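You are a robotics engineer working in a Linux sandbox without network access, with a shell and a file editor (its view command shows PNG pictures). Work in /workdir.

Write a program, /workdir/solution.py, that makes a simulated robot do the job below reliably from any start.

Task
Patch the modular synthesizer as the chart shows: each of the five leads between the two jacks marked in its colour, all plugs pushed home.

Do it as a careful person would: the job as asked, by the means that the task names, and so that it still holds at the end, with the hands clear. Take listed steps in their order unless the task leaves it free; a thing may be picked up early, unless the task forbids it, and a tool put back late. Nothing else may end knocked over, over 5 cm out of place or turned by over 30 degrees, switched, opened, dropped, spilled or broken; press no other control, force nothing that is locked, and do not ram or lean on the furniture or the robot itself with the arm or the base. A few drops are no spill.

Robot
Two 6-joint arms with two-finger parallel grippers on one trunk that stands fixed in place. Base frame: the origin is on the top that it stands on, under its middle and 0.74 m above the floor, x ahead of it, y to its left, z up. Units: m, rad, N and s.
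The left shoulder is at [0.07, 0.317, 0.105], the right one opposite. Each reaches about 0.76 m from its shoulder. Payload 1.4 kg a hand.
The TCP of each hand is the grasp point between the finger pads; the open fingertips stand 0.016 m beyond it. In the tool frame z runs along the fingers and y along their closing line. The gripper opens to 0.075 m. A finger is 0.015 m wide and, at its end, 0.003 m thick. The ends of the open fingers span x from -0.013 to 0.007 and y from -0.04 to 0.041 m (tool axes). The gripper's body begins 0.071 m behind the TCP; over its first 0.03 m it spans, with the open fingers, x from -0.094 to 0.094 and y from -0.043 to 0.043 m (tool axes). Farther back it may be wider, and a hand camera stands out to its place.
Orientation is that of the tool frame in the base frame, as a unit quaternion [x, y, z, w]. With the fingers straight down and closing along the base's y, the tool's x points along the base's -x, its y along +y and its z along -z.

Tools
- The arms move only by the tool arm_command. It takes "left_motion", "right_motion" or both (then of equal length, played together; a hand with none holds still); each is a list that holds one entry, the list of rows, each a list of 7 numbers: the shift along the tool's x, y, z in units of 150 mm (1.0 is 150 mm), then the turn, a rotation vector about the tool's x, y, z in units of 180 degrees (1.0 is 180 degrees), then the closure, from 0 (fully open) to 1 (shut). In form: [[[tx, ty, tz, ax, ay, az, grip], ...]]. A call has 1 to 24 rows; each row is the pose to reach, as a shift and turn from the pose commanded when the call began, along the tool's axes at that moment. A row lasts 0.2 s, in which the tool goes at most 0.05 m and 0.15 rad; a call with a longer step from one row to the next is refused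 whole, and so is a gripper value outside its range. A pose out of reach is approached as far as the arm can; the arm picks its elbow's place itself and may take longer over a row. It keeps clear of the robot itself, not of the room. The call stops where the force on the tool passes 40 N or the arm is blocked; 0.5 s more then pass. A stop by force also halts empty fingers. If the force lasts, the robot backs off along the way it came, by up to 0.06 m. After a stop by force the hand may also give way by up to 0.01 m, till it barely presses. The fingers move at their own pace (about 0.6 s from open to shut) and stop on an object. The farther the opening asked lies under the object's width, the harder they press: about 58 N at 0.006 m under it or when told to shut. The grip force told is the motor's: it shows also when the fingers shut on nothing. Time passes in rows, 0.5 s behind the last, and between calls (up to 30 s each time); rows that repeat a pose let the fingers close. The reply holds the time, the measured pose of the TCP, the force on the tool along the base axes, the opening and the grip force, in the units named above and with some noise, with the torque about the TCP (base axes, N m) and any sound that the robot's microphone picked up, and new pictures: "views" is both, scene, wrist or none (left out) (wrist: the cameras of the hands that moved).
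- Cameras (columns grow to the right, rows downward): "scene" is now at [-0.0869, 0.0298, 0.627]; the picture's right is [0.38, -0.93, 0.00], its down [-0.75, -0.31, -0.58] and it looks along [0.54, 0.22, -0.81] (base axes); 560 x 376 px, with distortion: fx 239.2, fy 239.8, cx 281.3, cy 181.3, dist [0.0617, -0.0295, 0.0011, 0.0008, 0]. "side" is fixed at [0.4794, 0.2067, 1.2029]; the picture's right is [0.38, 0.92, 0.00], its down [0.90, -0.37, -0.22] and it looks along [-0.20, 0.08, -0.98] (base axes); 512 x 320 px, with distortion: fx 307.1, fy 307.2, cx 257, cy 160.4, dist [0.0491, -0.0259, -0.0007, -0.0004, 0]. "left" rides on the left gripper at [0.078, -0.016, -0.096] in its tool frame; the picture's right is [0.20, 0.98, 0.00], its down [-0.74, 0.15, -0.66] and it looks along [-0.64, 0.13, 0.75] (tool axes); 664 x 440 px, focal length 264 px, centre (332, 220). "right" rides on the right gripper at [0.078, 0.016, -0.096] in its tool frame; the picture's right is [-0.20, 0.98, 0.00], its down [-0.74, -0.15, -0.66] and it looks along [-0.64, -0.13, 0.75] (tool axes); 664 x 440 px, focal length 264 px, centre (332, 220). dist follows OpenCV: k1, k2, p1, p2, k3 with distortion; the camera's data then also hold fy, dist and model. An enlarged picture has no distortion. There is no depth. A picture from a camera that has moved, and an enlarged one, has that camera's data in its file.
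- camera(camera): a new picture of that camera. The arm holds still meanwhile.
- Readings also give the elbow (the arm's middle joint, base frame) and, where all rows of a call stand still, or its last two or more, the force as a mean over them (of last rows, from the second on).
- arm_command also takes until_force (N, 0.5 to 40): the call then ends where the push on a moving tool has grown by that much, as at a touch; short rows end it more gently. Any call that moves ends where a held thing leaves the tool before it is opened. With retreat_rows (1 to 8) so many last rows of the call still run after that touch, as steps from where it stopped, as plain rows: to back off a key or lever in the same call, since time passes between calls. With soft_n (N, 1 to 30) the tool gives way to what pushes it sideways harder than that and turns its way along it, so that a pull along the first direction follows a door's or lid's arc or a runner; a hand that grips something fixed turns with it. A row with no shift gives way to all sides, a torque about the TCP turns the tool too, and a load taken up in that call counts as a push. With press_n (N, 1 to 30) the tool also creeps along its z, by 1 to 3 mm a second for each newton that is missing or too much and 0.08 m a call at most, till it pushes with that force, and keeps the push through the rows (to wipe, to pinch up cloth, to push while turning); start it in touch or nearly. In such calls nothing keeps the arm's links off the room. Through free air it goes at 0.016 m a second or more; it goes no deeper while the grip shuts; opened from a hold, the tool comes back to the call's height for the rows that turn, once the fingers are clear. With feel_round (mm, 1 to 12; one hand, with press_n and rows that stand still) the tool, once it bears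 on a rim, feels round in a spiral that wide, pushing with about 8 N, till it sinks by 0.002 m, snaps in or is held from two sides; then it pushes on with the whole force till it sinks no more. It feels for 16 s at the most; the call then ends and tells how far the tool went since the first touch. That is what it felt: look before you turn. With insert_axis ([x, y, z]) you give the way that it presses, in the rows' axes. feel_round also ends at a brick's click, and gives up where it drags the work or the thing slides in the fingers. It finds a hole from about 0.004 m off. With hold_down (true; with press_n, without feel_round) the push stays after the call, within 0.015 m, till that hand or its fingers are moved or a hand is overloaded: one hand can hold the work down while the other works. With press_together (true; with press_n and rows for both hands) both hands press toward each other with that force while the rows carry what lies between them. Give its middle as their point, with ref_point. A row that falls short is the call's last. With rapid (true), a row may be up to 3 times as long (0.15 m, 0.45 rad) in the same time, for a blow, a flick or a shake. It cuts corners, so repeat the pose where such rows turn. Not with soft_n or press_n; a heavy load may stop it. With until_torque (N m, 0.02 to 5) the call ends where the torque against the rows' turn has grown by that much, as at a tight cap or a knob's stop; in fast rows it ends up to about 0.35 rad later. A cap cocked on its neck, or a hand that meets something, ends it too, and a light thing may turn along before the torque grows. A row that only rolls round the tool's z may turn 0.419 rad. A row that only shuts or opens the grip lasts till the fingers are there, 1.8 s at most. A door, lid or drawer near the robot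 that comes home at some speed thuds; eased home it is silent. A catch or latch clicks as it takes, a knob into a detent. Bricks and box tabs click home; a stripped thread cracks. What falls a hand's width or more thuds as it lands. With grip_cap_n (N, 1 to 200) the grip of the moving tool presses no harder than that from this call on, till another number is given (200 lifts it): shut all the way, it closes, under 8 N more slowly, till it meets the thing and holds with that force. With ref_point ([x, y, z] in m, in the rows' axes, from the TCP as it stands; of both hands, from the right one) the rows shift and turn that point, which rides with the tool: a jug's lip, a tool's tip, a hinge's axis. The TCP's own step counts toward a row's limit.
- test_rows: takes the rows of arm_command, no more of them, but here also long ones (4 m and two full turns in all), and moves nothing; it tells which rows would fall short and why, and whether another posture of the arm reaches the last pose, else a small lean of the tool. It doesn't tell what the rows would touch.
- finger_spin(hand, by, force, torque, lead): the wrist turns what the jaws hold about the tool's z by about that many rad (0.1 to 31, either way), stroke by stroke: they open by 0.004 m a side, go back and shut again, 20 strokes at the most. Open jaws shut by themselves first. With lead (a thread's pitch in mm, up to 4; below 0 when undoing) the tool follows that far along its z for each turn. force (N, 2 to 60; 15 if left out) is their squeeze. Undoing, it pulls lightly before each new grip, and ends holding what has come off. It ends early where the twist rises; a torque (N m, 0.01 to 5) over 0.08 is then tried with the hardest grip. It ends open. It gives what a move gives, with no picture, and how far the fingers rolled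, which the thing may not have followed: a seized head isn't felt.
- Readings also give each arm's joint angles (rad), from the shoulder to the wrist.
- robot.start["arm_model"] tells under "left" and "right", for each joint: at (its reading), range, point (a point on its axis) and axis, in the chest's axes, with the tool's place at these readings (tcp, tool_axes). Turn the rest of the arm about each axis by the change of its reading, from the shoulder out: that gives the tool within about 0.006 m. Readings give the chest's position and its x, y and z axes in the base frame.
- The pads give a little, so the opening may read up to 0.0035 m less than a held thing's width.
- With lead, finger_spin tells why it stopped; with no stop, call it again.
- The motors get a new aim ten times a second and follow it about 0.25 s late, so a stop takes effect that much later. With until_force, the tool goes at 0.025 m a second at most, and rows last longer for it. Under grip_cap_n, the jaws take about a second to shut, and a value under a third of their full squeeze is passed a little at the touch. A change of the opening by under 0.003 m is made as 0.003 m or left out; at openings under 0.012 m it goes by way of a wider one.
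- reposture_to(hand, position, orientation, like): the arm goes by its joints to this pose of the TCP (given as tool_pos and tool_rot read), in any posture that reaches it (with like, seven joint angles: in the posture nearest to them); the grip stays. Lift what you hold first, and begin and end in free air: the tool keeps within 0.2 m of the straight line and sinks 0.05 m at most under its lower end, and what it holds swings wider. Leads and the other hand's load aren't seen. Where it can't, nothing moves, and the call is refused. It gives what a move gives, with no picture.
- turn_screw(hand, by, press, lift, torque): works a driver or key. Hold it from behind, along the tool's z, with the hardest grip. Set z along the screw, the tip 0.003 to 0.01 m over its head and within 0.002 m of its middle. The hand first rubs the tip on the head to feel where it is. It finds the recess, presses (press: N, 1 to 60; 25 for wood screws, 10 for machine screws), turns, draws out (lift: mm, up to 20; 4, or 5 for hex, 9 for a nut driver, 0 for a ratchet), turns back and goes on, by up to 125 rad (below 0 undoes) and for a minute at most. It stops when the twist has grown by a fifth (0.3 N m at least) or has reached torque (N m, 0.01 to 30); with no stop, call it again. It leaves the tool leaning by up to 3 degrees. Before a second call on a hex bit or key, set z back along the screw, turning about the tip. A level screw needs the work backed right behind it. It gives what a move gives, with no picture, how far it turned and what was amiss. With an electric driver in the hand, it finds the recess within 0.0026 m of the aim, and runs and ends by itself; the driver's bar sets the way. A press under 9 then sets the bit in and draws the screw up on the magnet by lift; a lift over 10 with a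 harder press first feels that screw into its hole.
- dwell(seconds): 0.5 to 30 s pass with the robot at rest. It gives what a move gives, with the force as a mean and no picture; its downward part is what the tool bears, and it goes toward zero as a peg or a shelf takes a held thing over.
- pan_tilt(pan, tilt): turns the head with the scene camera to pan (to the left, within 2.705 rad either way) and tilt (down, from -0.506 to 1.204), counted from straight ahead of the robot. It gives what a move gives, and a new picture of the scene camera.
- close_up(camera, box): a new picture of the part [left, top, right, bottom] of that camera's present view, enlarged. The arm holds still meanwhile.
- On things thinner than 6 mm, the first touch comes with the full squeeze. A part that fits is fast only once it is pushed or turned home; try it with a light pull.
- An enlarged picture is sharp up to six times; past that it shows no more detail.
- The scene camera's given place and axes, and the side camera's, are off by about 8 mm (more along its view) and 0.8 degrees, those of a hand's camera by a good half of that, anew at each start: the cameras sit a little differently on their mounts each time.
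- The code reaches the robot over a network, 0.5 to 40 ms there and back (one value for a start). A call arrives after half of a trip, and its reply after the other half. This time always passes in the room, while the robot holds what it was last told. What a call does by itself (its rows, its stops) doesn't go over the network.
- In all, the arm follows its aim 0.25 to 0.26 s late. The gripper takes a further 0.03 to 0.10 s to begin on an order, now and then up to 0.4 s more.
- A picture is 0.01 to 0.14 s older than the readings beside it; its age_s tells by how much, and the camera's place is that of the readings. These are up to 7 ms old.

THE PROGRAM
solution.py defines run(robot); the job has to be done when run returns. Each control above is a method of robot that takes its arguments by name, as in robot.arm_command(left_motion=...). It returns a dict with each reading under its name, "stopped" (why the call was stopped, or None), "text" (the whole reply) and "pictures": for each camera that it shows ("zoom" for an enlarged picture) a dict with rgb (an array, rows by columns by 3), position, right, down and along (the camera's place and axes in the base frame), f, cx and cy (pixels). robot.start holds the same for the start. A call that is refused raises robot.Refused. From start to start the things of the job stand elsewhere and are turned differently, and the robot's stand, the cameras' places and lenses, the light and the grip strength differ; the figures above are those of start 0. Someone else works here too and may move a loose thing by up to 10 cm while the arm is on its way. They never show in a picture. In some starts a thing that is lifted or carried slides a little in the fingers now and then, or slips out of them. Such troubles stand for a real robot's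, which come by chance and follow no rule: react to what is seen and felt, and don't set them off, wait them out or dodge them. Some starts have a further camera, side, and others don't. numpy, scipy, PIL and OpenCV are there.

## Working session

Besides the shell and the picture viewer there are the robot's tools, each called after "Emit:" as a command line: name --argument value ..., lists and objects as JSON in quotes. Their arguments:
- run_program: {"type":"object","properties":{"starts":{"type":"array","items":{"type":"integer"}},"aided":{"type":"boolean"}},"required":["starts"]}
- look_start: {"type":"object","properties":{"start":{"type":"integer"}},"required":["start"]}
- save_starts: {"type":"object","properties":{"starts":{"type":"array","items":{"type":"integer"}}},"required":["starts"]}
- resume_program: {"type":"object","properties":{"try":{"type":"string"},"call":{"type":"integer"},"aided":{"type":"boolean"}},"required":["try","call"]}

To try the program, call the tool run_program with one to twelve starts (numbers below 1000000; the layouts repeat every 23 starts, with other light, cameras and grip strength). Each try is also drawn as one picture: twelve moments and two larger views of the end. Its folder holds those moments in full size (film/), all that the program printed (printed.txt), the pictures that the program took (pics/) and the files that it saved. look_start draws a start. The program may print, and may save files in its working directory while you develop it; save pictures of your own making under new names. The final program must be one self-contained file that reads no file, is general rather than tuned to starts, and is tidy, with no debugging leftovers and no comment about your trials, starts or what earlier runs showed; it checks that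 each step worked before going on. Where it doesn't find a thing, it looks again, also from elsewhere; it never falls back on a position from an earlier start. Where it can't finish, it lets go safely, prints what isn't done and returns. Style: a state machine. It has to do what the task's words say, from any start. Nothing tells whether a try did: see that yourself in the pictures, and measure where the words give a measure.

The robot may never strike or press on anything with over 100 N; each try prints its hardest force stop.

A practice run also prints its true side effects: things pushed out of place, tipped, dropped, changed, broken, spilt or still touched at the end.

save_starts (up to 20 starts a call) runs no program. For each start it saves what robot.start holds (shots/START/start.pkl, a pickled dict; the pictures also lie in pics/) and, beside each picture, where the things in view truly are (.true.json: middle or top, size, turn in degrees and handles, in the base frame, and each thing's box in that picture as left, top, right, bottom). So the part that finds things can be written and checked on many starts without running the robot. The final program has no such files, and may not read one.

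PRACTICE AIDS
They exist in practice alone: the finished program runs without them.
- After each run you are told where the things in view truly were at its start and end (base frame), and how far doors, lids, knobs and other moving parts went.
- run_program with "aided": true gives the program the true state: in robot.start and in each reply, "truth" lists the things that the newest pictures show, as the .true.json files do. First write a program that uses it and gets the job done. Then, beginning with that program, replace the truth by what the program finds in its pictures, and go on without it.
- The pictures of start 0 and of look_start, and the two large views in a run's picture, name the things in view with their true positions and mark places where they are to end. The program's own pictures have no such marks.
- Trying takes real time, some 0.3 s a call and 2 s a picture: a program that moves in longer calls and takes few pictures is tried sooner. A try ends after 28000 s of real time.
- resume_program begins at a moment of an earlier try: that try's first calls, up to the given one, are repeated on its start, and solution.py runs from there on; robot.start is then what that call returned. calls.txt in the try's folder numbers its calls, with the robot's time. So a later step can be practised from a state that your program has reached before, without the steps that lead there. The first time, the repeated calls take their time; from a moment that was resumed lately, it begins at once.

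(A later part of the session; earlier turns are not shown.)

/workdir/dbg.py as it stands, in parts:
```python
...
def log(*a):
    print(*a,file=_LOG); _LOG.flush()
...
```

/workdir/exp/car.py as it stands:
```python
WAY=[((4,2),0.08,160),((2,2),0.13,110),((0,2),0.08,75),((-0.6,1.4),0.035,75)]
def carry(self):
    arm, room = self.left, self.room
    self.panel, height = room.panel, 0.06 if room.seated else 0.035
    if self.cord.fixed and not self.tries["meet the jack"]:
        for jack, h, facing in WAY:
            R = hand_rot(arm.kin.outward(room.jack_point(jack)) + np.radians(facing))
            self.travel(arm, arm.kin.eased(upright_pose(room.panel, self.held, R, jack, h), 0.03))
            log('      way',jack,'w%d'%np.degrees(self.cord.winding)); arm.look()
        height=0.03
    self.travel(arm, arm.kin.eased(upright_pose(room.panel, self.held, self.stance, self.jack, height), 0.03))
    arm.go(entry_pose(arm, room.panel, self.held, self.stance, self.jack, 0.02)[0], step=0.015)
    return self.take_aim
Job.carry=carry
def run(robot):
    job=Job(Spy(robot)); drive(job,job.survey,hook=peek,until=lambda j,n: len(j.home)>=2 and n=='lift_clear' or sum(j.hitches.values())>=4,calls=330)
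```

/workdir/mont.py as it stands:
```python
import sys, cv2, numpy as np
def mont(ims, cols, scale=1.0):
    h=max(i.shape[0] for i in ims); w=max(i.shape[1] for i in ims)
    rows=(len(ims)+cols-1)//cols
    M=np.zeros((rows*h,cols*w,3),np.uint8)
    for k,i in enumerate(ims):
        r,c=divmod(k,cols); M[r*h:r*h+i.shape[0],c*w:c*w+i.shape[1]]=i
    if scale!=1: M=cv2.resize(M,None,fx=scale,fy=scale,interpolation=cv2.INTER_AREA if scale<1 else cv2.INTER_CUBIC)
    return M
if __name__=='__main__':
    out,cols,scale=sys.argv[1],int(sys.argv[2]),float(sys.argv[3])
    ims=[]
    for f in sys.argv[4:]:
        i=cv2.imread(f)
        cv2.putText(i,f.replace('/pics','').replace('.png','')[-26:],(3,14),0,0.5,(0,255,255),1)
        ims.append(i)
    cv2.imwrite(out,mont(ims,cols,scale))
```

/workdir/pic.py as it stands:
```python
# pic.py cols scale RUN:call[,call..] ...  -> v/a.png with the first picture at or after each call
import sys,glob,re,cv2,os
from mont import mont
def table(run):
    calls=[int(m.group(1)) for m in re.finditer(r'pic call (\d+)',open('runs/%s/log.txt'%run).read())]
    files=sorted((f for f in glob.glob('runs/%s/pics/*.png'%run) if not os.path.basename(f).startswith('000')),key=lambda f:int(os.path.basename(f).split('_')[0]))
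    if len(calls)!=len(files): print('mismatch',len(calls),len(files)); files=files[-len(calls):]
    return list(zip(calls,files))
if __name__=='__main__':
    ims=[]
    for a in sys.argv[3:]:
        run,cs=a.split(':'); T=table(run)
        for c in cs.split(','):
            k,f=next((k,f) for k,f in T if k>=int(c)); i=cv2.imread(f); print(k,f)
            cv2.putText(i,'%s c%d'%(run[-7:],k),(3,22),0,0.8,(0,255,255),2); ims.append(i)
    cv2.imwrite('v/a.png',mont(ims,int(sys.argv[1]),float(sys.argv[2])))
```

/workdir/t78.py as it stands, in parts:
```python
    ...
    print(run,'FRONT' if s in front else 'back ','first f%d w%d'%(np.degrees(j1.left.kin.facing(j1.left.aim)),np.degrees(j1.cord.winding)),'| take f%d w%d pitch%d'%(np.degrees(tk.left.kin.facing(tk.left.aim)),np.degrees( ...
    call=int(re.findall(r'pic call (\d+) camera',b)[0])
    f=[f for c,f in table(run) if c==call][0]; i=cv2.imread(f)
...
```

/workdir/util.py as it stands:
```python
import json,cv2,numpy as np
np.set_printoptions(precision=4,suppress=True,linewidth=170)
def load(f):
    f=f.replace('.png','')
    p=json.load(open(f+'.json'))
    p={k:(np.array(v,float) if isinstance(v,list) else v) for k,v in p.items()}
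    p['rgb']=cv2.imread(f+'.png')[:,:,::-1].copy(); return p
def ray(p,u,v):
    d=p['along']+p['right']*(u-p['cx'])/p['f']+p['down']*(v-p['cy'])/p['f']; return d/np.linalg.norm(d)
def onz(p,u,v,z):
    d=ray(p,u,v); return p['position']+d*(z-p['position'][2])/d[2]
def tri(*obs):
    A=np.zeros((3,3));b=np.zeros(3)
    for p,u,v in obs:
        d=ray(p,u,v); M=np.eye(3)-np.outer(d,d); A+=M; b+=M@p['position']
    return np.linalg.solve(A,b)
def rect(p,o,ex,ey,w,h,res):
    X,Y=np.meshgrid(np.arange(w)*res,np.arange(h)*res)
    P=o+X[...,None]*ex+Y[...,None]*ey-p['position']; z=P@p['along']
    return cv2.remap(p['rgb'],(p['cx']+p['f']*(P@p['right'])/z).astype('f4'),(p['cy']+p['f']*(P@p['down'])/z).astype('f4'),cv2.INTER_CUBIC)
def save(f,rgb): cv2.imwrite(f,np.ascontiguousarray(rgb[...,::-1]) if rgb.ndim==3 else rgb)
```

Emit:
run_program --starts '[115,116,124,126,135,94,95,96,102,109]'

```text
start 115: the program ran to its end; ended at 181 s after 178 calls; force stops 0; side effects: ms yellow lead is still touched; picture: runs/056_start115/film.png
truly, at the start (base frame, m): red patch lead middle [0.25, 0.752, 0.003]; red patch plug middle [0.289, 0.633, 0.007], turned -169.0 degrees; red patch plug middle [0.249, 0.627, 0.007], turned -169.0 degrees; yellow patch lead middle [0.272, -0.258, 0.003]; yellow patch plug middle [0.257, -0.134, 0.007], turned 0.0 degrees; yellow patch plug middle [0.297, -0.136, 0.007], turned -1.0 degrees; green patch lead middle [0.371, 0.716, 0.003]; green patch plug middle [0.412, 0.597, 0.007], turned -168.0 degrees; green patch plug middle [0.373, 0.591, 0.007], turned -168.0 degrees; blue patch lead middle [0.383, -0.141, 0.003]; blue patch plug middle [0.339, -0.024, 0.007], turned 14.0 degrees; blue patch plug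 middle [0.378, -0.016, 0.007], turned 15.0 degrees; purple patch lead middle [0.5, -0.245, 0.003]; purple patch plug middle [0.421, -0.148, 0.007], turned -152.0 degrees; purple patch plug middle [0.455, -0.129, 0.007], turned 29.0 degrees; modular synthesizer middle [0.23, 0.317, 0.04], turned -92.0 degrees
truly, at the end (base frame, m): red patch lead middle [0.25, 0.752, 0.003]; red patch plug middle [0.289, 0.633, 0.007], turned -169.0 degrees; red patch plug middle [0.249, 0.627, 0.007], turned -169.0 degrees; yellow patch lead middle [0.14, 0.368, 0.105]; yellow patch plug middle [0.204, 0.318, 0.074], turned -52.0 degrees; yellow patch plug middle [0.162, 0.381, 0.074], turned -169.0 degrees; green patch lead middle [0.371, 0.716, 0.003]; green patch plug middle [0.412, 0.597, 0.007], turned -168.0 degrees; green patch plug middle [0.373, 0.591, 0.007], turned -168.0 degrees; blue patch lead middle [0.383, -0.141, 0.003]; blue patch plug middle [0.339, -0.024, 0.007], turned 12.0 degrees; blue patch plug middle [0.378, -0.016, 0.007], turned 12.0 degrees; purple patch lead middle [0.5, -0.245, 0.003]; purple patch plug middle [0.421, -0.148, 0.007], turned -152.0 degrees; purple patch plug middle [0.455, -0.129, 0.007], turned 29.0 degrees; modular synthesizer middle [0.23, 0.317, 0.04], turned -92.0 degrees
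seated 2 home 2 hitches 0

start 116: the program ran to its end; ended at 177 s after 175 calls; force stops 0; side effects: none; picture: runs/056_start116/film.png
truly, at the start (base frame, m): red patch lead middle [0.346, 0.647, 0.003]; red patch plug middle [0.417, 0.544, 0.007], turned -153.0 degrees; red patch plug middle [0.381, 0.527, 0.007], turned -153.0 degrees; yellow patch lead middle [0.288, -0.19, 0.003]; yellow patch plug middle [0.27, -0.066, 0.007], turned 1.0 degrees; yellow patch plug middle [0.31, -0.067, 0.007], turned 1.0 degrees; green patch lead middle [0.438, 0.762, 0.003]; green patch plug middle [0.441, 0.637, 0.007], turned 174.0 degrees; green patch plug middle [0.401, 0.643, 0.007], turned 174.0 degrees; blue patch lead middle [0.391, -0.151, 0.003]; blue patch plug middle [0.419, -0.029, 0.007], turned -20.0 degrees; blue patch plug middle [0.456, -0.044, 0.007], turned -20.0 degrees; purple patch lead middle [0.504, -0.278, 0.002]; purple patch plug middle [0.425, -0.182, 0.007], turned -170.0 degrees; purple patch plug middle [0.459, -0.162, 0.007], turned 29.0 degrees; modular synthesizer middle [0.24, 0.276, 0.04], turned -95.0 degrees
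truly, at the end (base frame, m): red patch lead middle [0.346, 0.647, 0.003]; red patch plug middle [0.417, 0.544, 0.007], turned -153.0 degrees; red patch plug middle [0.381, 0.527, 0.007], turned -153.0 degrees; yellow patch lead middle [0.167, 0.347, 0.103]; yellow patch plug middle [0.214, 0.279, 0.074], turned -85.0 degrees; yellow patch plug middle [0.176, 0.344, 0.074], turned 176.0 degrees; green patch lead middle [0.438, 0.762, 0.003]; green patch plug middle [0.441, 0.637, 0.007], turned 174.0 degrees; green patch plug middle [0.401, 0.643, 0.007], turned 174.0 degrees; blue patch lead middle [0.391, -0.151, 0.003]; blue patch plug middle [0.419, -0.029, 0.007], turned -20.0 degrees; blue patch plug middle [0.456, -0.044, 0.007], turned -20.0 degrees; purple patch lead middle [0.504, -0.278, 0.002]; purple patch plug middle [0.425, -0.182, 0.007], turned -170.0 degrees; purple patch plug middle [0.459, -0.162, 0.007], turned 29.0 degrees; modular synthesizer middle [0.24, 0.276, 0.04], turned -95.0 degrees
seated 2 home 2 hitches 0

start 124: the program ran to its end; ended at 220 s after 201 calls; force stops 0; side effects: none; picture: runs/056_start124/film.png
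truly, at the start (base frame, m): red patch lead middle [0.242, 0.728, 0.003]; red patch plug middle [0.285, 0.611, 0.007], turned -167.0 degrees; red patch plug middle [0.246, 0.603, 0.007], turned -167.0 degrees; yellow patch lead middle [0.3, -0.201, 0.003]; yellow patch plug middle [0.267, -0.08, 0.007], turned 8.0 degrees; yellow patch plug middle [0.307, -0.076, 0.007], turned 8.0 degrees; green patch lead middle [0.416, 0.731, 0.003]; green patch plug middle [0.379, 0.611, 0.007], turned 155.0 degrees; green patch plug middle [0.343, 0.629, 0.007], turned 156.0 degrees; blue patch lead middle [0.364, -0.245, 0.003]; blue patch plug middle [0.346, -0.122, 0.007], turned 1.0 degrees; blue patch plug middle [0.386, -0.122, 0.007], turned 1.0 degrees; purple patch lead middle [0.425, -0.289, 0.003]; purple patch plug middle [0.432, -0.164, 0.007], turned -10.0 degrees; purple patch plug middle [0.471, -0.173, 0.007], turned -11.0 degrees; modular synthesizer middle [0.236, 0.28, 0.04], turned -86.0 degrees
truly, at the end (base frame, m): red patch lead middle [0.242, 0.728, 0.003]; red patch plug middle [0.285, 0.611, 0.007], turned -167.0 degrees; red patch plug middle [0.246, 0.603, 0.007], turned -167.0 degrees; yellow patch lead middle [0.139, 0.279, 0.147]; yellow patch plug middle [0.21, 0.279, 0.074], turned -78.0 degrees; yellow patch plug middle [0.163, 0.338, 0.074], turned -132.0 degrees; green patch lead middle [0.416, 0.731, 0.003]; green patch plug middle [0.379, 0.611, 0.007], turned 155.0 degrees; green patch plug middle [0.343, 0.629, 0.007], turned 156.0 degrees; blue patch lead middle [0.364, -0.245, 0.003]; blue patch plug middle [0.346, -0.122, 0.007], turned 1.0 degrees; blue patch plug middle [0.386, -0.122, 0.007], turned 1.0 degrees; purple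 patch lead middle [0.425, -0.289, 0.003]; purple patch plug middle [0.432, -0.164, 0.007], turned -10.0 degrees; purple patch plug middle [0.471, -0.173, 0.007], turned -11.0 degrees; modular synthesizer middle [0.236, 0.28, 0.04], turned -86.0 degrees
seated 2 home 2 hitches 0

start 126: the program ran to its end; ended at 238 s after 209 calls; force stops 0; side effects: none; picture: runs/056_start126/film.png
truly, at the start (base frame, m): red patch lead middle [0.306, 0.738, 0.003]; red patch plug middle [0.274, 0.617, 0.007], turned 158.0 degrees; red patch plug middle [0.237, 0.633, 0.007], turned 158.0 degrees; yellow patch lead middle [0.201, -0.226, 0.003]; yellow patch plug middle [0.249, -0.111, 0.007], turned -30.0 degrees; yellow patch plug middle [0.283, -0.132, 0.007], turned -30.0 degrees; green patch lead middle [0.381, 0.671, 0.003]; green patch plug middle [0.458, 0.573, 0.007], turned -149.0 degrees; green patch plug middle [0.423, 0.554, 0.007], turned -149.0 degrees; blue patch lead middle [0.365, -0.149, 0.003]; blue patch plug middle [0.397, -0.028, 0.007], turned -22.0 degrees; blue patch plug middle [0.434, -0.044, 0.007], turned -22.0 degrees; purple patch lead middle [0.412, -0.298, 0.003]; purple patch plug middle [0.419, -0.174, 0.007], turned -11.0 degrees; purple patch plug middle [0.458, -0.182, 0.007], turned -11.0 degrees; modular synthesizer middle [0.237, 0.276, 0.04], turned -84.0 degrees
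truly, at the end (base frame, m): red patch lead middle [0.306, 0.738, 0.003]; red patch plug middle [0.274, 0.617, 0.007], turned 158.0 degrees; red patch plug middle [0.237, 0.633, 0.007], turned 158.0 degrees; yellow patch lead middle [0.135, 0.276, 0.144]; yellow patch plug middle [0.211, 0.274, 0.074], turned -85.0 degrees; yellow patch plug middle [0.162, 0.331, 0.074], turned -135.0 degrees; green patch lead middle [0.381, 0.671, 0.003]; green patch plug middle [0.458, 0.573, 0.007], turned -149.0 degrees; green patch plug middle [0.423, 0.554, 0.007], turned -149.0 degrees; blue patch lead middle [0.367, -0.149, 0.003]; blue patch plug middle [0.402, -0.029, 0.007], turned -21.0 degrees; blue patch plug middle [0.434, -0.044, 0.007], turned -24.0 degrees; purple patch lead middle [0.412, -0.298, 0.003]; purple patch plug middle [0.419, -0.174, 0.007], turned -11.0 degrees; purple patch plug middle [0.458, -0.182, 0.007], turned -11.0 degrees; modular synthesizer middle [0.237, 0.276, 0.04], turned -84.0 degrees
seated 2 home 2 hitches 0

start 135: the program ran to its end; ended at 256 s after 231 calls; force stops 0; side effects: none; picture: runs/056_start135/film.png
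truly, at the start (base frame, m): red patch lead middle [0.27, 0.766, 0.003]; red patch plug middle [0.282, 0.641, 0.007], turned 178.0 degrees; red patch plug middle [0.242, 0.643, 0.007], turned 179.0 degrees; yellow patch lead middle [0.309, -0.251, 0.004]; yellow patch plug middle [0.25, -0.14, 0.007], turned 22.0 degrees; yellow patch plug middle [0.279, -0.131, 0.007], turned 15.0 degrees; green patch lead middle [0.457, 0.687, 0.003]; green patch plug middle [0.453, 0.562, 0.007], turned 171.0 degrees; green patch plug middle [0.414, 0.569, 0.007], turned 171.0 degrees; blue patch lead middle [0.35, -0.258, 0.004]; blue patch plug middle [0.347, -0.137, 0.007], turned 1.0 degrees; blue patch plug middle [0.386, -0.136, 0.007], turned 162.0 degrees; purple patch lead middle [0.486, -0.146, 0.003]; purple patch plug middle [0.432, -0.033, 0.007], turned 18.0 degrees; purple patch plug middle [0.471, -0.022, 0.007], turned 18.0 degrees; modular synthesizer middle [0.229, 0.221, 0.04], turned -86.0 degrees
truly, at the end (base frame, m): red patch lead middle [0.27, 0.766, 0.003]; red patch plug middle [0.282, 0.641, 0.007], turned 178.0 degrees; red patch plug middle [0.242, 0.643, 0.007], turned 179.0 degrees; yellow patch lead middle [0.145, 0.215, 0.109]; yellow patch plug middle [0.203, 0.219, 0.074], turned -87.0 degrees; yellow patch plug middle [0.155, 0.278, 0.074], turned -17.0 degrees; green patch lead middle [0.457, 0.687, 0.003]; green patch plug middle [0.453, 0.562, 0.007], turned 171.0 degrees; green patch plug middle [0.414, 0.569, 0.007], turned 171.0 degrees; blue patch lead middle [0.156, 0.126, 0.067]; blue patch plug middle [0.198, 0.022, 0.035], turned 48.0 degrees; blue patch plug middle [0.153, 0.011, 0.008], turned 15.0 degrees; purple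 patch lead middle [0.486, -0.146, 0.003]; purple patch plug middle [0.432, -0.033, 0.007], turned 18.0 degrees; purple patch plug middle [0.471, -0.022, 0.007], turned 18.0 degrees; modular synthesizer middle [0.229, 0.221, 0.04], turned -86.0 degrees
seated 2 home 2 hitches 0

start 94: the program ran to its end; ended at 195 s after 184 calls; force stops 0; side effects: none; picture: runs/056_start94/film.png
truly, at the start (base frame, m): red patch lead middle [0.288, 0.696, 0.003]; red patch plug middle [0.3, 0.571, 0.007], turned 178.0 degrees; red patch plug middle [0.26, 0.574, 0.007], turned 178.0 degrees; yellow patch lead middle [0.201, -0.286, 0.003]; yellow patch plug middle [0.252, -0.172, 0.007], turned -31.0 degrees; yellow patch plug middle [0.286, -0.194, 0.007], turned -32.0 degrees; green patch lead middle [0.481, 0.741, 0.003]; green patch plug middle [0.455, 0.617, 0.007], turned 152.0 degrees; green patch plug middle [0.421, 0.637, 0.007], turned 151.0 degrees; blue patch lead middle [0.34, -0.217, 0.003]; blue patch plug middle [0.324, -0.094, 0.007], turned 0.0 degrees; blue patch plug middle [0.364, -0.095, 0.007], turned 0.0 degrees; purple patch lead middle [0.469, -0.289, 0.003]; purple patch plug middle [0.416, -0.175, 0.007], turned 18.0 degrees; purple patch plug middle [0.455, -0.165, 0.007], turned 17.0 degrees; modular synthesizer middle [0.239, 0.204, 0.04], turned -91.0 degrees
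truly, at the end (base frame, m): red patch lead middle [0.288, 0.696, 0.003]; red patch plug middle [0.3, 0.571, 0.007], turned 178.0 degrees; red patch plug middle [0.26, 0.574, 0.007], turned 178.0 degrees; yellow patch lead middle [0.156, 0.249, 0.099]; yellow patch plug middle [0.213, 0.205, 0.074], turned -115.0 degrees; yellow patch plug middle [0.17, 0.267, 0.074], turned 19.0 degrees; green patch lead middle [0.481, 0.741, 0.003]; green patch plug middle [0.455, 0.617, 0.007], turned 152.0 degrees; green patch plug middle [0.421, 0.637, 0.007], turned 151.0 degrees; blue patch lead middle [0.34, -0.217, 0.003]; blue patch plug middle [0.324, -0.094, 0.007], turned 0.0 degrees; blue patch plug middle [0.364, -0.095, 0.007], turned 0.0 degrees; purple patch lead middle [0.469, -0.289, 0.003]; purple patch plug middle [0.416, -0.175, 0.007], turned 18.0 degrees; purple patch plug middle [0.455, -0.165, 0.007], turned 17.0 degrees; modular synthesizer middle [0.239, 0.204, 0.04], turned -91.0 degrees
seated 2 home 2 hitches 0

start 95: the program ran to its end; ended at 235 s after 193 calls; force stops 0; side effects: ms yellow lead is still touched; picture: runs/056_start95/film.png
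truly, at the start (base frame, m): red patch lead middle [0.313, 0.777, 0.003]; red patch plug middle [0.297, 0.653, 0.007], turned 165.0 degrees; red patch plug middle [0.259, 0.664, 0.007], turned 166.0 degrees; yellow patch lead middle [0.342, -0.123, 0.009]; yellow patch plug middle [0.36, -0.037, 0.007], turned 22.0 degrees; yellow patch plug middle [0.397, -0.023, 0.007], turned 22.0 degrees; green patch lead middle [0.476, 0.693, 0.003]; green patch plug middle [0.459, 0.57, 0.007], turned 164.0 degrees; green patch plug middle [0.42, 0.581, 0.007], turned 165.0 degrees; blue patch lead middle [0.317, -0.282, 0.003]; blue patch plug middle [0.285, -0.162, 0.007], turned 96.0 degrees; blue patch plug middle [0.325, -0.157, 0.007], turned 8.0 degrees; purple patch lead middle [0.401, -0.285, 0.003]; purple patch plug middle [0.363, -0.166, 0.007], turned 4.0 degrees; purple patch plug middle [0.403, -0.16, 0.007], turned 11.0 degrees; modular synthesizer middle [0.249, 0.208, 0.04], turned -88.0 degrees
truly, at the end (base frame, m): red patch lead middle [0.313, 0.777, 0.003]; red patch plug middle [0.297, 0.653, 0.007], turned 165.0 degrees; red patch plug middle [0.259, 0.664, 0.007], turned 166.0 degrees; yellow patch lead middle [0.151, 0.234, 0.1]; yellow patch plug middle [0.177, 0.268, 0.074], turned -90.0 degrees; yellow patch plug middle [0.223, 0.207, 0.074], turned -55.0 degrees; green patch lead middle [0.476, 0.693, 0.003]; green patch plug middle [0.459, 0.57, 0.007], turned 164.0 degrees; green patch plug middle [0.42, 0.581, 0.007], turned 165.0 degrees; blue patch lead middle [0.317, -0.282, 0.003]; blue patch plug middle [0.283, -0.162, 0.007], turned 8.0 degrees; blue patch plug middle [0.325, -0.157, 0.007], turned 6.0 degrees; purple patch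 lead middle [0.401, -0.285, 0.003]; purple patch plug middle [0.363, -0.166, 0.007], turned 8.0 degrees; purple patch plug middle [0.403, -0.16, 0.007], turned 11.0 degrees; modular synthesizer middle [0.249, 0.208, 0.04], turned -88.0 degrees
seated 2 home 2 hitches 0

start 96: the program ran to its end; ended at 366 s after 315 calls; force stops 0; side effects: none; picture: runs/056_start96/film.png
truly, at the start (base frame, m): red patch lead middle [0.388, 0.661, 0.003]; red patch plug middle [0.421, 0.54, 0.007], turned -172.0 degrees; red patch plug middle [0.381, 0.536, 0.007], turned -171.0 degrees; yellow patch lead middle [0.313, -0.246, 0.004]; yellow patch plug middle [0.24, -0.145, 0.007], turned 35.0 degrees; yellow patch plug middle [0.275, -0.127, 0.007], turned -164.0 degrees; green patch lead middle [0.233, 0.697, 0.003]; green patch plug middle [0.313, 0.6, 0.007], turned -148.0 degrees; green patch plug middle [0.278, 0.58, 0.007], turned -148.0 degrees; blue patch lead middle [0.355, -0.262, 0.004]; blue patch plug middle [0.327, -0.141, 0.007], turned -87.0 degrees; blue patch plug middle [0.369, -0.137, 0.007], turned 6.0 degrees; purple patch lead middle [0.424, -0.179, 0.003]; purple patch plug middle [0.407, -0.055, 0.007], turned 1.0 degrees; purple patch plug middle [0.447, -0.056, 0.007], turned 0.0 degrees; modular synthesizer middle [0.239, 0.231, 0.04], turned -87.0 degrees
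truly, at the end (base frame, m): red patch lead middle [0.388, 0.661, 0.003]; red patch plug middle [0.421, 0.54, 0.007], turned -172.0 degrees; red patch plug middle [0.381, 0.536, 0.007], turned -171.0 degrees; yellow patch lead middle [0.159, 0.242, 0.106]; yellow patch plug middle [0.165, 0.289, 0.074], turned -159.0 degrees; yellow patch plug middle [0.213, 0.23, 0.074], turned -68.0 degrees; green patch lead middle [0.233, 0.697, 0.003]; green patch plug middle [0.313, 0.6, 0.007], turned -148.0 degrees; green patch plug middle [0.278, 0.58, 0.007], turned -148.0 degrees; blue patch lead middle [0.148, 0.327, 0.103]; blue patch plug middle [0.16, 0.165, 0.073], turned 10.0 degrees; blue patch plug middle [0.133, 0.469, 0.019], turned 15.0 degrees; purple patch lead middle [0.424, -0.18, 0.003]; purple patch plug middle [0.42, -0.058, 0.007], turned -10.0 degrees; purple patch plug middle [0.447, -0.056, 0.007], turned -1.0 degrees; modular synthesizer middle [0.239, 0.232, 0.04], turned -87.0 degrees
seated 2 home 2 hitches 0

start 102: the program ran to its end; ended at 192 s after 180 calls; force stops 0; side effects: ms yellow lead is still touched; picture: runs/056_start102/film.png
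truly, at the start (base frame, m): red patch lead middle [0.301, 0.762, 0.003]; red patch plug middle [0.286, 0.637, 0.007], turned 167.0 degrees; red patch plug middle [0.248, 0.649, 0.007], turned 164.0 degrees; yellow patch lead middle [0.308, -0.192, 0.003]; yellow patch plug middle [0.25, -0.082, 0.007], turned 20.0 degrees; yellow patch plug middle [0.288, -0.069, 0.007], turned 21.0 degrees; green patch lead middle [0.376, 0.8, 0.003]; green patch plug middle [0.397, 0.678, 0.007], turned -177.0 degrees; green patch plug middle [0.357, 0.676, 0.007], turned -177.0 degrees; blue patch lead middle [0.371, -0.299, 0.003]; blue patch plug middle [0.347, -0.174, 0.007], turned -88.0 degrees; blue patch plug middle [0.386, -0.177, 0.007], turned 2.0 degrees; purple patch lead middle [0.473, -0.269, 0.005]; purple patch plug middle [0.444, -0.149, 0.007], turned -166.0 degrees; purple patch plug middle [0.485, -0.151, 0.008], turned -102.0 degrees; maple block middle [0.66, -0.04, 0.135], turned 90.0 degrees
truly, at the end (base frame, m): red patch lead middle [0.301, 0.762, 0.003]; red patch plug middle [0.286, 0.637, 0.007], turned 167.0 degrees; red patch plug middle [0.248, 0.649, 0.007], turned 164.0 degrees; yellow patch lead middle [0.139, 0.288, 0.137]; yellow patch plug middle [0.204, 0.232, 0.074], turned -83.0 degrees; yellow patch plug middle [0.157, 0.291, 0.074], turned -35.0 degrees; green patch lead middle [0.376, 0.8, 0.003]; green patch plug middle [0.397, 0.678, 0.007], turned -177.0 degrees; green patch plug middle [0.357, 0.676, 0.007], turned -177.0 degrees; blue patch lead middle [0.371, -0.299, 0.003]; blue patch plug middle [0.347, -0.174, 0.007], turned 5.0 degrees; blue patch plug middle [0.386, -0.177, 0.007], turned 1.0 degrees; purple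 patch lead middle [0.473, -0.269, 0.005]; purple patch plug middle [0.444, -0.149, 0.007], turned -166.0 degrees; purple patch plug middle [0.485, -0.151, 0.008], turned -102.0 degrees; modular synthesizer middle [0.231, 0.234, 0.04], turned -86.0 degrees
seated 2 home 2 hitches 0

start 109: the program ran to its end; ended at 223 s after 210 calls; force stops 0; side effects: none; picture: runs/056_start109/film.png
truly, at the start (base frame, m): red patch lead middle [0.308, 0.838, 0.004]; red patch plug middle [0.286, 0.714, 0.007], turned -13.0 degrees; red patch plug middle [0.248, 0.729, 0.007], turned -19.0 degrees; yellow patch lead middle [0.283, -0.188, 0.003]; yellow patch plug middle [0.238, -0.071, 0.007], turned 14.0 degrees; yellow patch plug middle [0.277, -0.063, 0.007], turned 13.0 degrees; green patch lead middle [0.375, 0.83, 0.01]; green patch plug middle [0.428, 0.722, 0.007], turned -150.0 degrees; green patch plug middle [0.386, 0.706, 0.007], turned -178.0 degrees; blue patch lead middle [0.413, -0.103, 0.003]; blue patch plug middle [0.377, 0.005, 0.007], turned 27.0 degrees; blue patch plug middle [0.413, 0.023, 0.007], turned 27.0 degrees; purple patch lead middle [0.486, -0.211, 0.003]; purple patch plug middle [0.429, -0.1, 0.007], turned 107.0 degrees; purple patch plug middle [0.467, -0.087, 0.007], turned 20.0 degrees; modular synthesizer middle [0.233, 0.325, 0.04], turned -95.0 degrees
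truly, at the end (base frame, m): red patch lead middle [0.308, 0.838, 0.004]; red patch plug middle [0.286, 0.714, 0.007], turned -13.0 degrees; red patch plug middle [0.248, 0.729, 0.007], turned -19.0 degrees; yellow patch lead middle [0.162, 0.36, 0.099]; yellow patch plug middle [0.169, 0.393, 0.074], turned -79.0 degrees; yellow patch plug middle [0.208, 0.327, 0.074], turned -53.0 degrees; green patch lead middle [0.375, 0.83, 0.01]; green patch plug middle [0.428, 0.722, 0.007], turned -150.0 degrees; green patch plug middle [0.386, 0.706, 0.007], turned -178.0 degrees; blue patch lead middle [0.413, -0.103, 0.003]; blue patch plug middle [0.377, 0.005, 0.007], turned 27.0 degrees; blue patch plug middle [0.413, 0.023, 0.007], turned 27.0 degrees; purple patch lead middle [0.486, -0.211, 0.003]; purple patch plug middle [0.429, -0.1, 0.007], turned 107.0 degrees; purple patch plug middle [0.467, -0.087, 0.007], turned 20.0 degrees; modular synthesizer middle [0.233, 0.325, 0.04], turned -95.0 degrees
seated 2 home 2 hitches 0
```

```bash
cd /workdir; cat > t80.py <<'E'
from dev import *
import re
from pic import table
ims=[]
for run in sys.argv[1:]:
    L=open('runs/%s/log.txt'%run).read().split('\n== ')
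    i=[i for i,b in enumerate(L) if b.startswith('carry') and 'way' in b][-1]
    calls=[int(c) for c in re.findall(r'pic call (\d+) camera',L[i])]+[int(re.findall(r'pic call (\d+) camera',L[i+1])[0])]
    calls=[int(re.findall(r'pic call (\d+)',L[i-2])[-1])]+calls
    T=table(run)
    for c in calls:
        im=cv2.resize(cv2.imread([f for k,f in T if k==c][0]),(664,440)); cv2.putText(im,'%s %d'%(run[9:],c),(3,40),0,1.4,(0,0,255),3); ims.append(im)
cv2.imwrite('v/a.png',mont(ims,len(calls),0.46))
E
python3 t80.py 056_start115 056_start116 056_start124 056_start126 056_start94 056_start102
```

```text
(no output)
```

View /workdir/v/a.png

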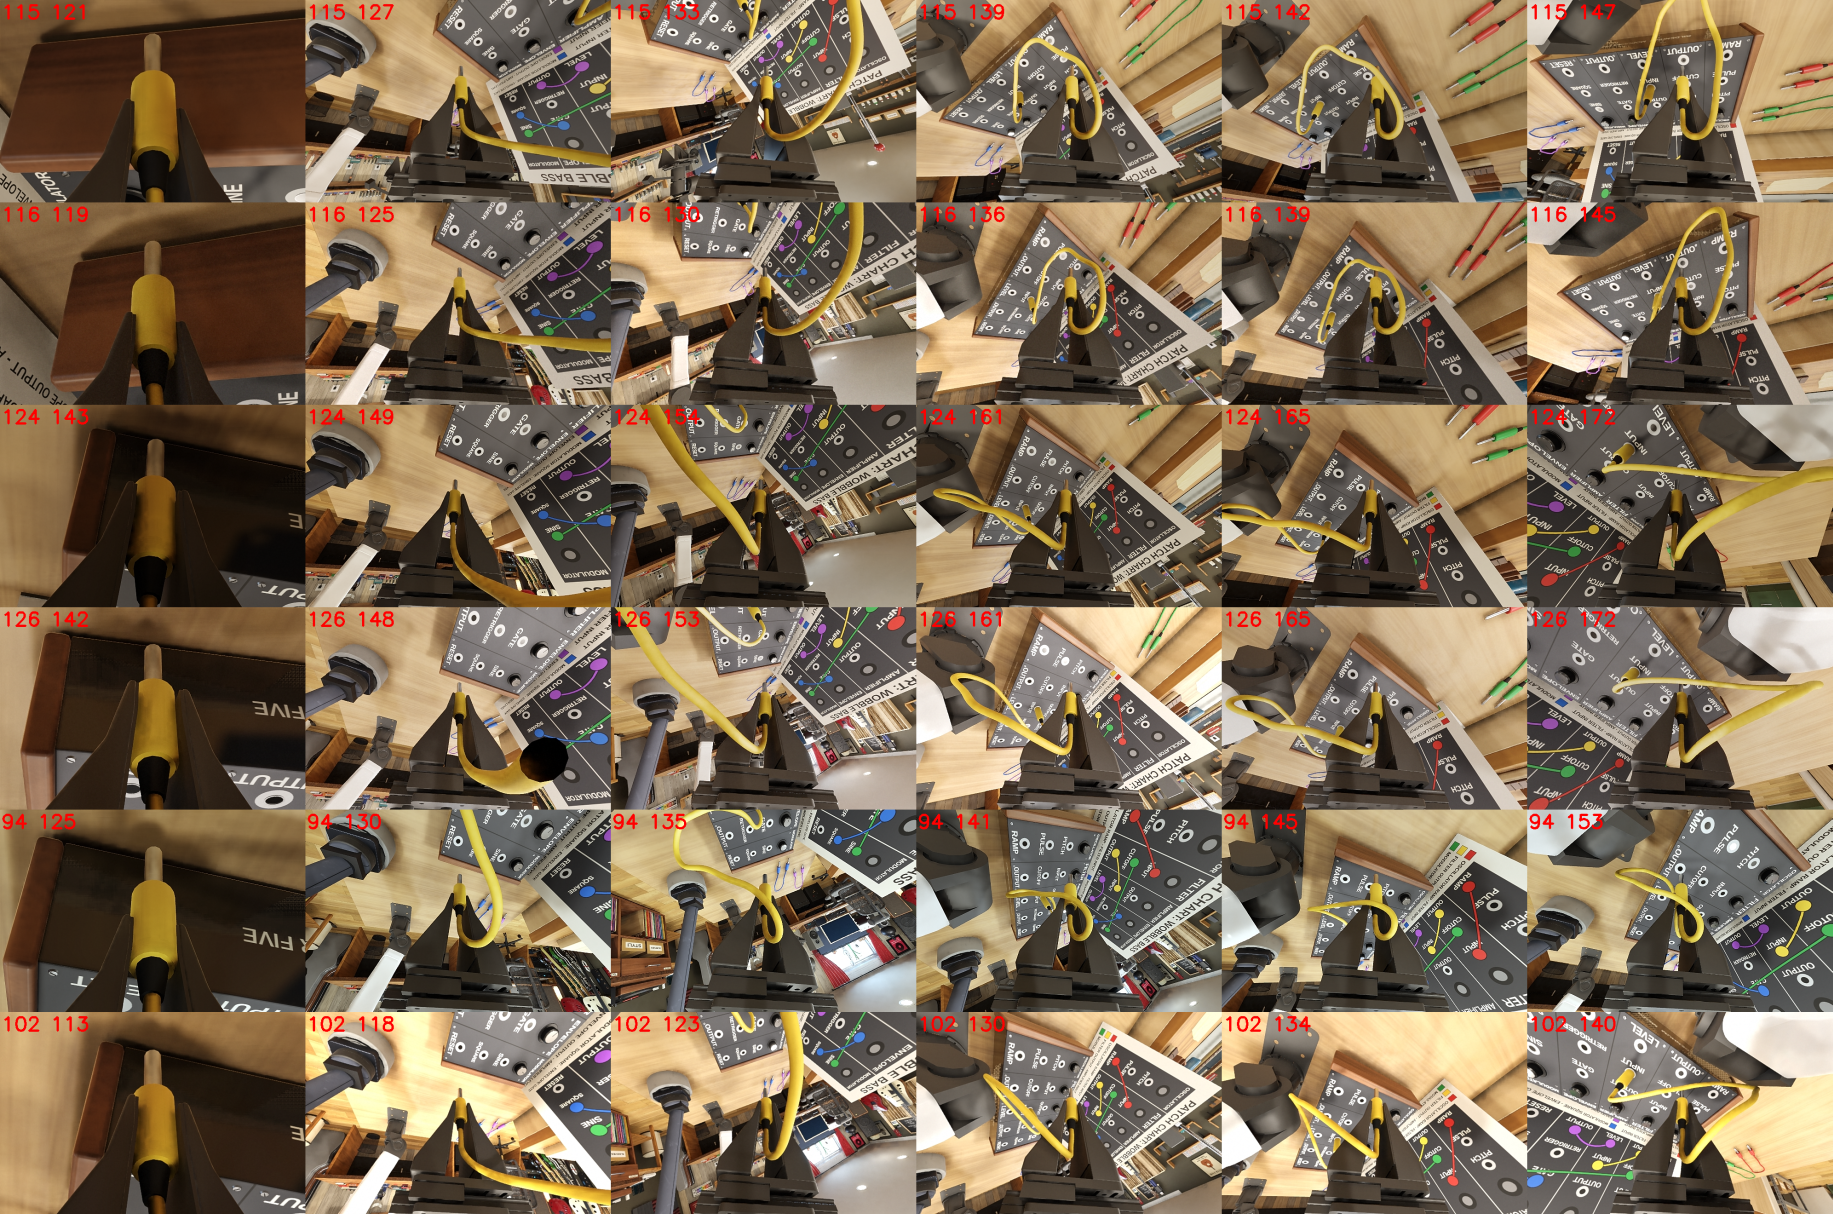

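```bash
cd /workdir; ls; wc -l src/*.py; cat build.sh; cat ed.py
```

```text
__pycache__
build.sh
dbg.py
dev.py
e1.py
e2.py
ed.py
exp
kin.py
lg.sh
lib0.py
mont.py
pic.py
pics
piv.py
prs.py
res.sh
resm.sh
runs
s2.sh
seg.sh
shots
solution.py
src
src_021
src_027
src_030
src_032
src_033
src_034
src_038
src_045
src_048
src_053
src_old
st.sh
start0
t1.py
t10.py
t11.py
t12.py
t13.py
t14.py
t15.py
t16.py
t17.py
t18.py
t19.py
t2.py
t20.py
t21.py
t22.py
t23.py
t24.py
t25.py
t26.py
t27.py
t28.py
t29.py
t3.py
t30.py
t31.py
t32.py
t33.py
t34.py
t35.py
t36.py
t37.py
t38.py
t39.py
t4.py
t40.py
t41.py
t42.py
t43.py
t44.py
t45.py
t46.py
t47.py
t48.py
t49.py
t5.py
t50.py
t51.py
t52.py
t53.py
t54.py
t55.py
t56.py
t57.py
t58.py
t59.py
t6.py
t60.py
t61.py
t62.py
t63.py
t64.py
t65.py
t66.py
t67.py
t68.py
t69.py
t7.py
t70.py
t71.py
t72.py
t73.py
t74.py
t75.py
t76.py
t77.py
t78.py
t79.py
t8.py
t80.py
t9.py
tl.sh
tv.py
util.py
v
yc.pkl
   131 src/a_geom.py
    63 src/b_panel.py
   415 src/c_plug.py
   113 src/cc_find.py
    41 src/d_chart.py
   252 src/e_arm.py
   220 src/f_room.py
    57 src/ff_cord.py
   384 src/g_plan.py
   822 src/h_job.py
  2498 total
#!/bin/bash
# build.sh [exp]  -> solution.py
cd /workdir
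if [ -n "$1" ]; then cat src/*.py dbg.py exp/$1.py > solution.py; else cat src/*.py > solution.py; fi
python3 -m py_compile solution.py
def sub(f,a,b,n=1):
    f='/workdir/src/'+f+'.py' if '.' not in f else f
    s=open(f).read(); assert s.count(a)>=1,(f,a)
    assert n==0 or s.count(a)==n,(f,a,s.count(a))
    open(f,'w').write(s.replace(a,b))
def cut(f,a,b,new):
    f='/workdir/src/'+f+'.py' if '.' not in f else f
    s=open(f).read(); i=s.index(a); j=s.index(b,i) if b else len(s); open(f,'w').write(s[:i]+new+s[j:])
```

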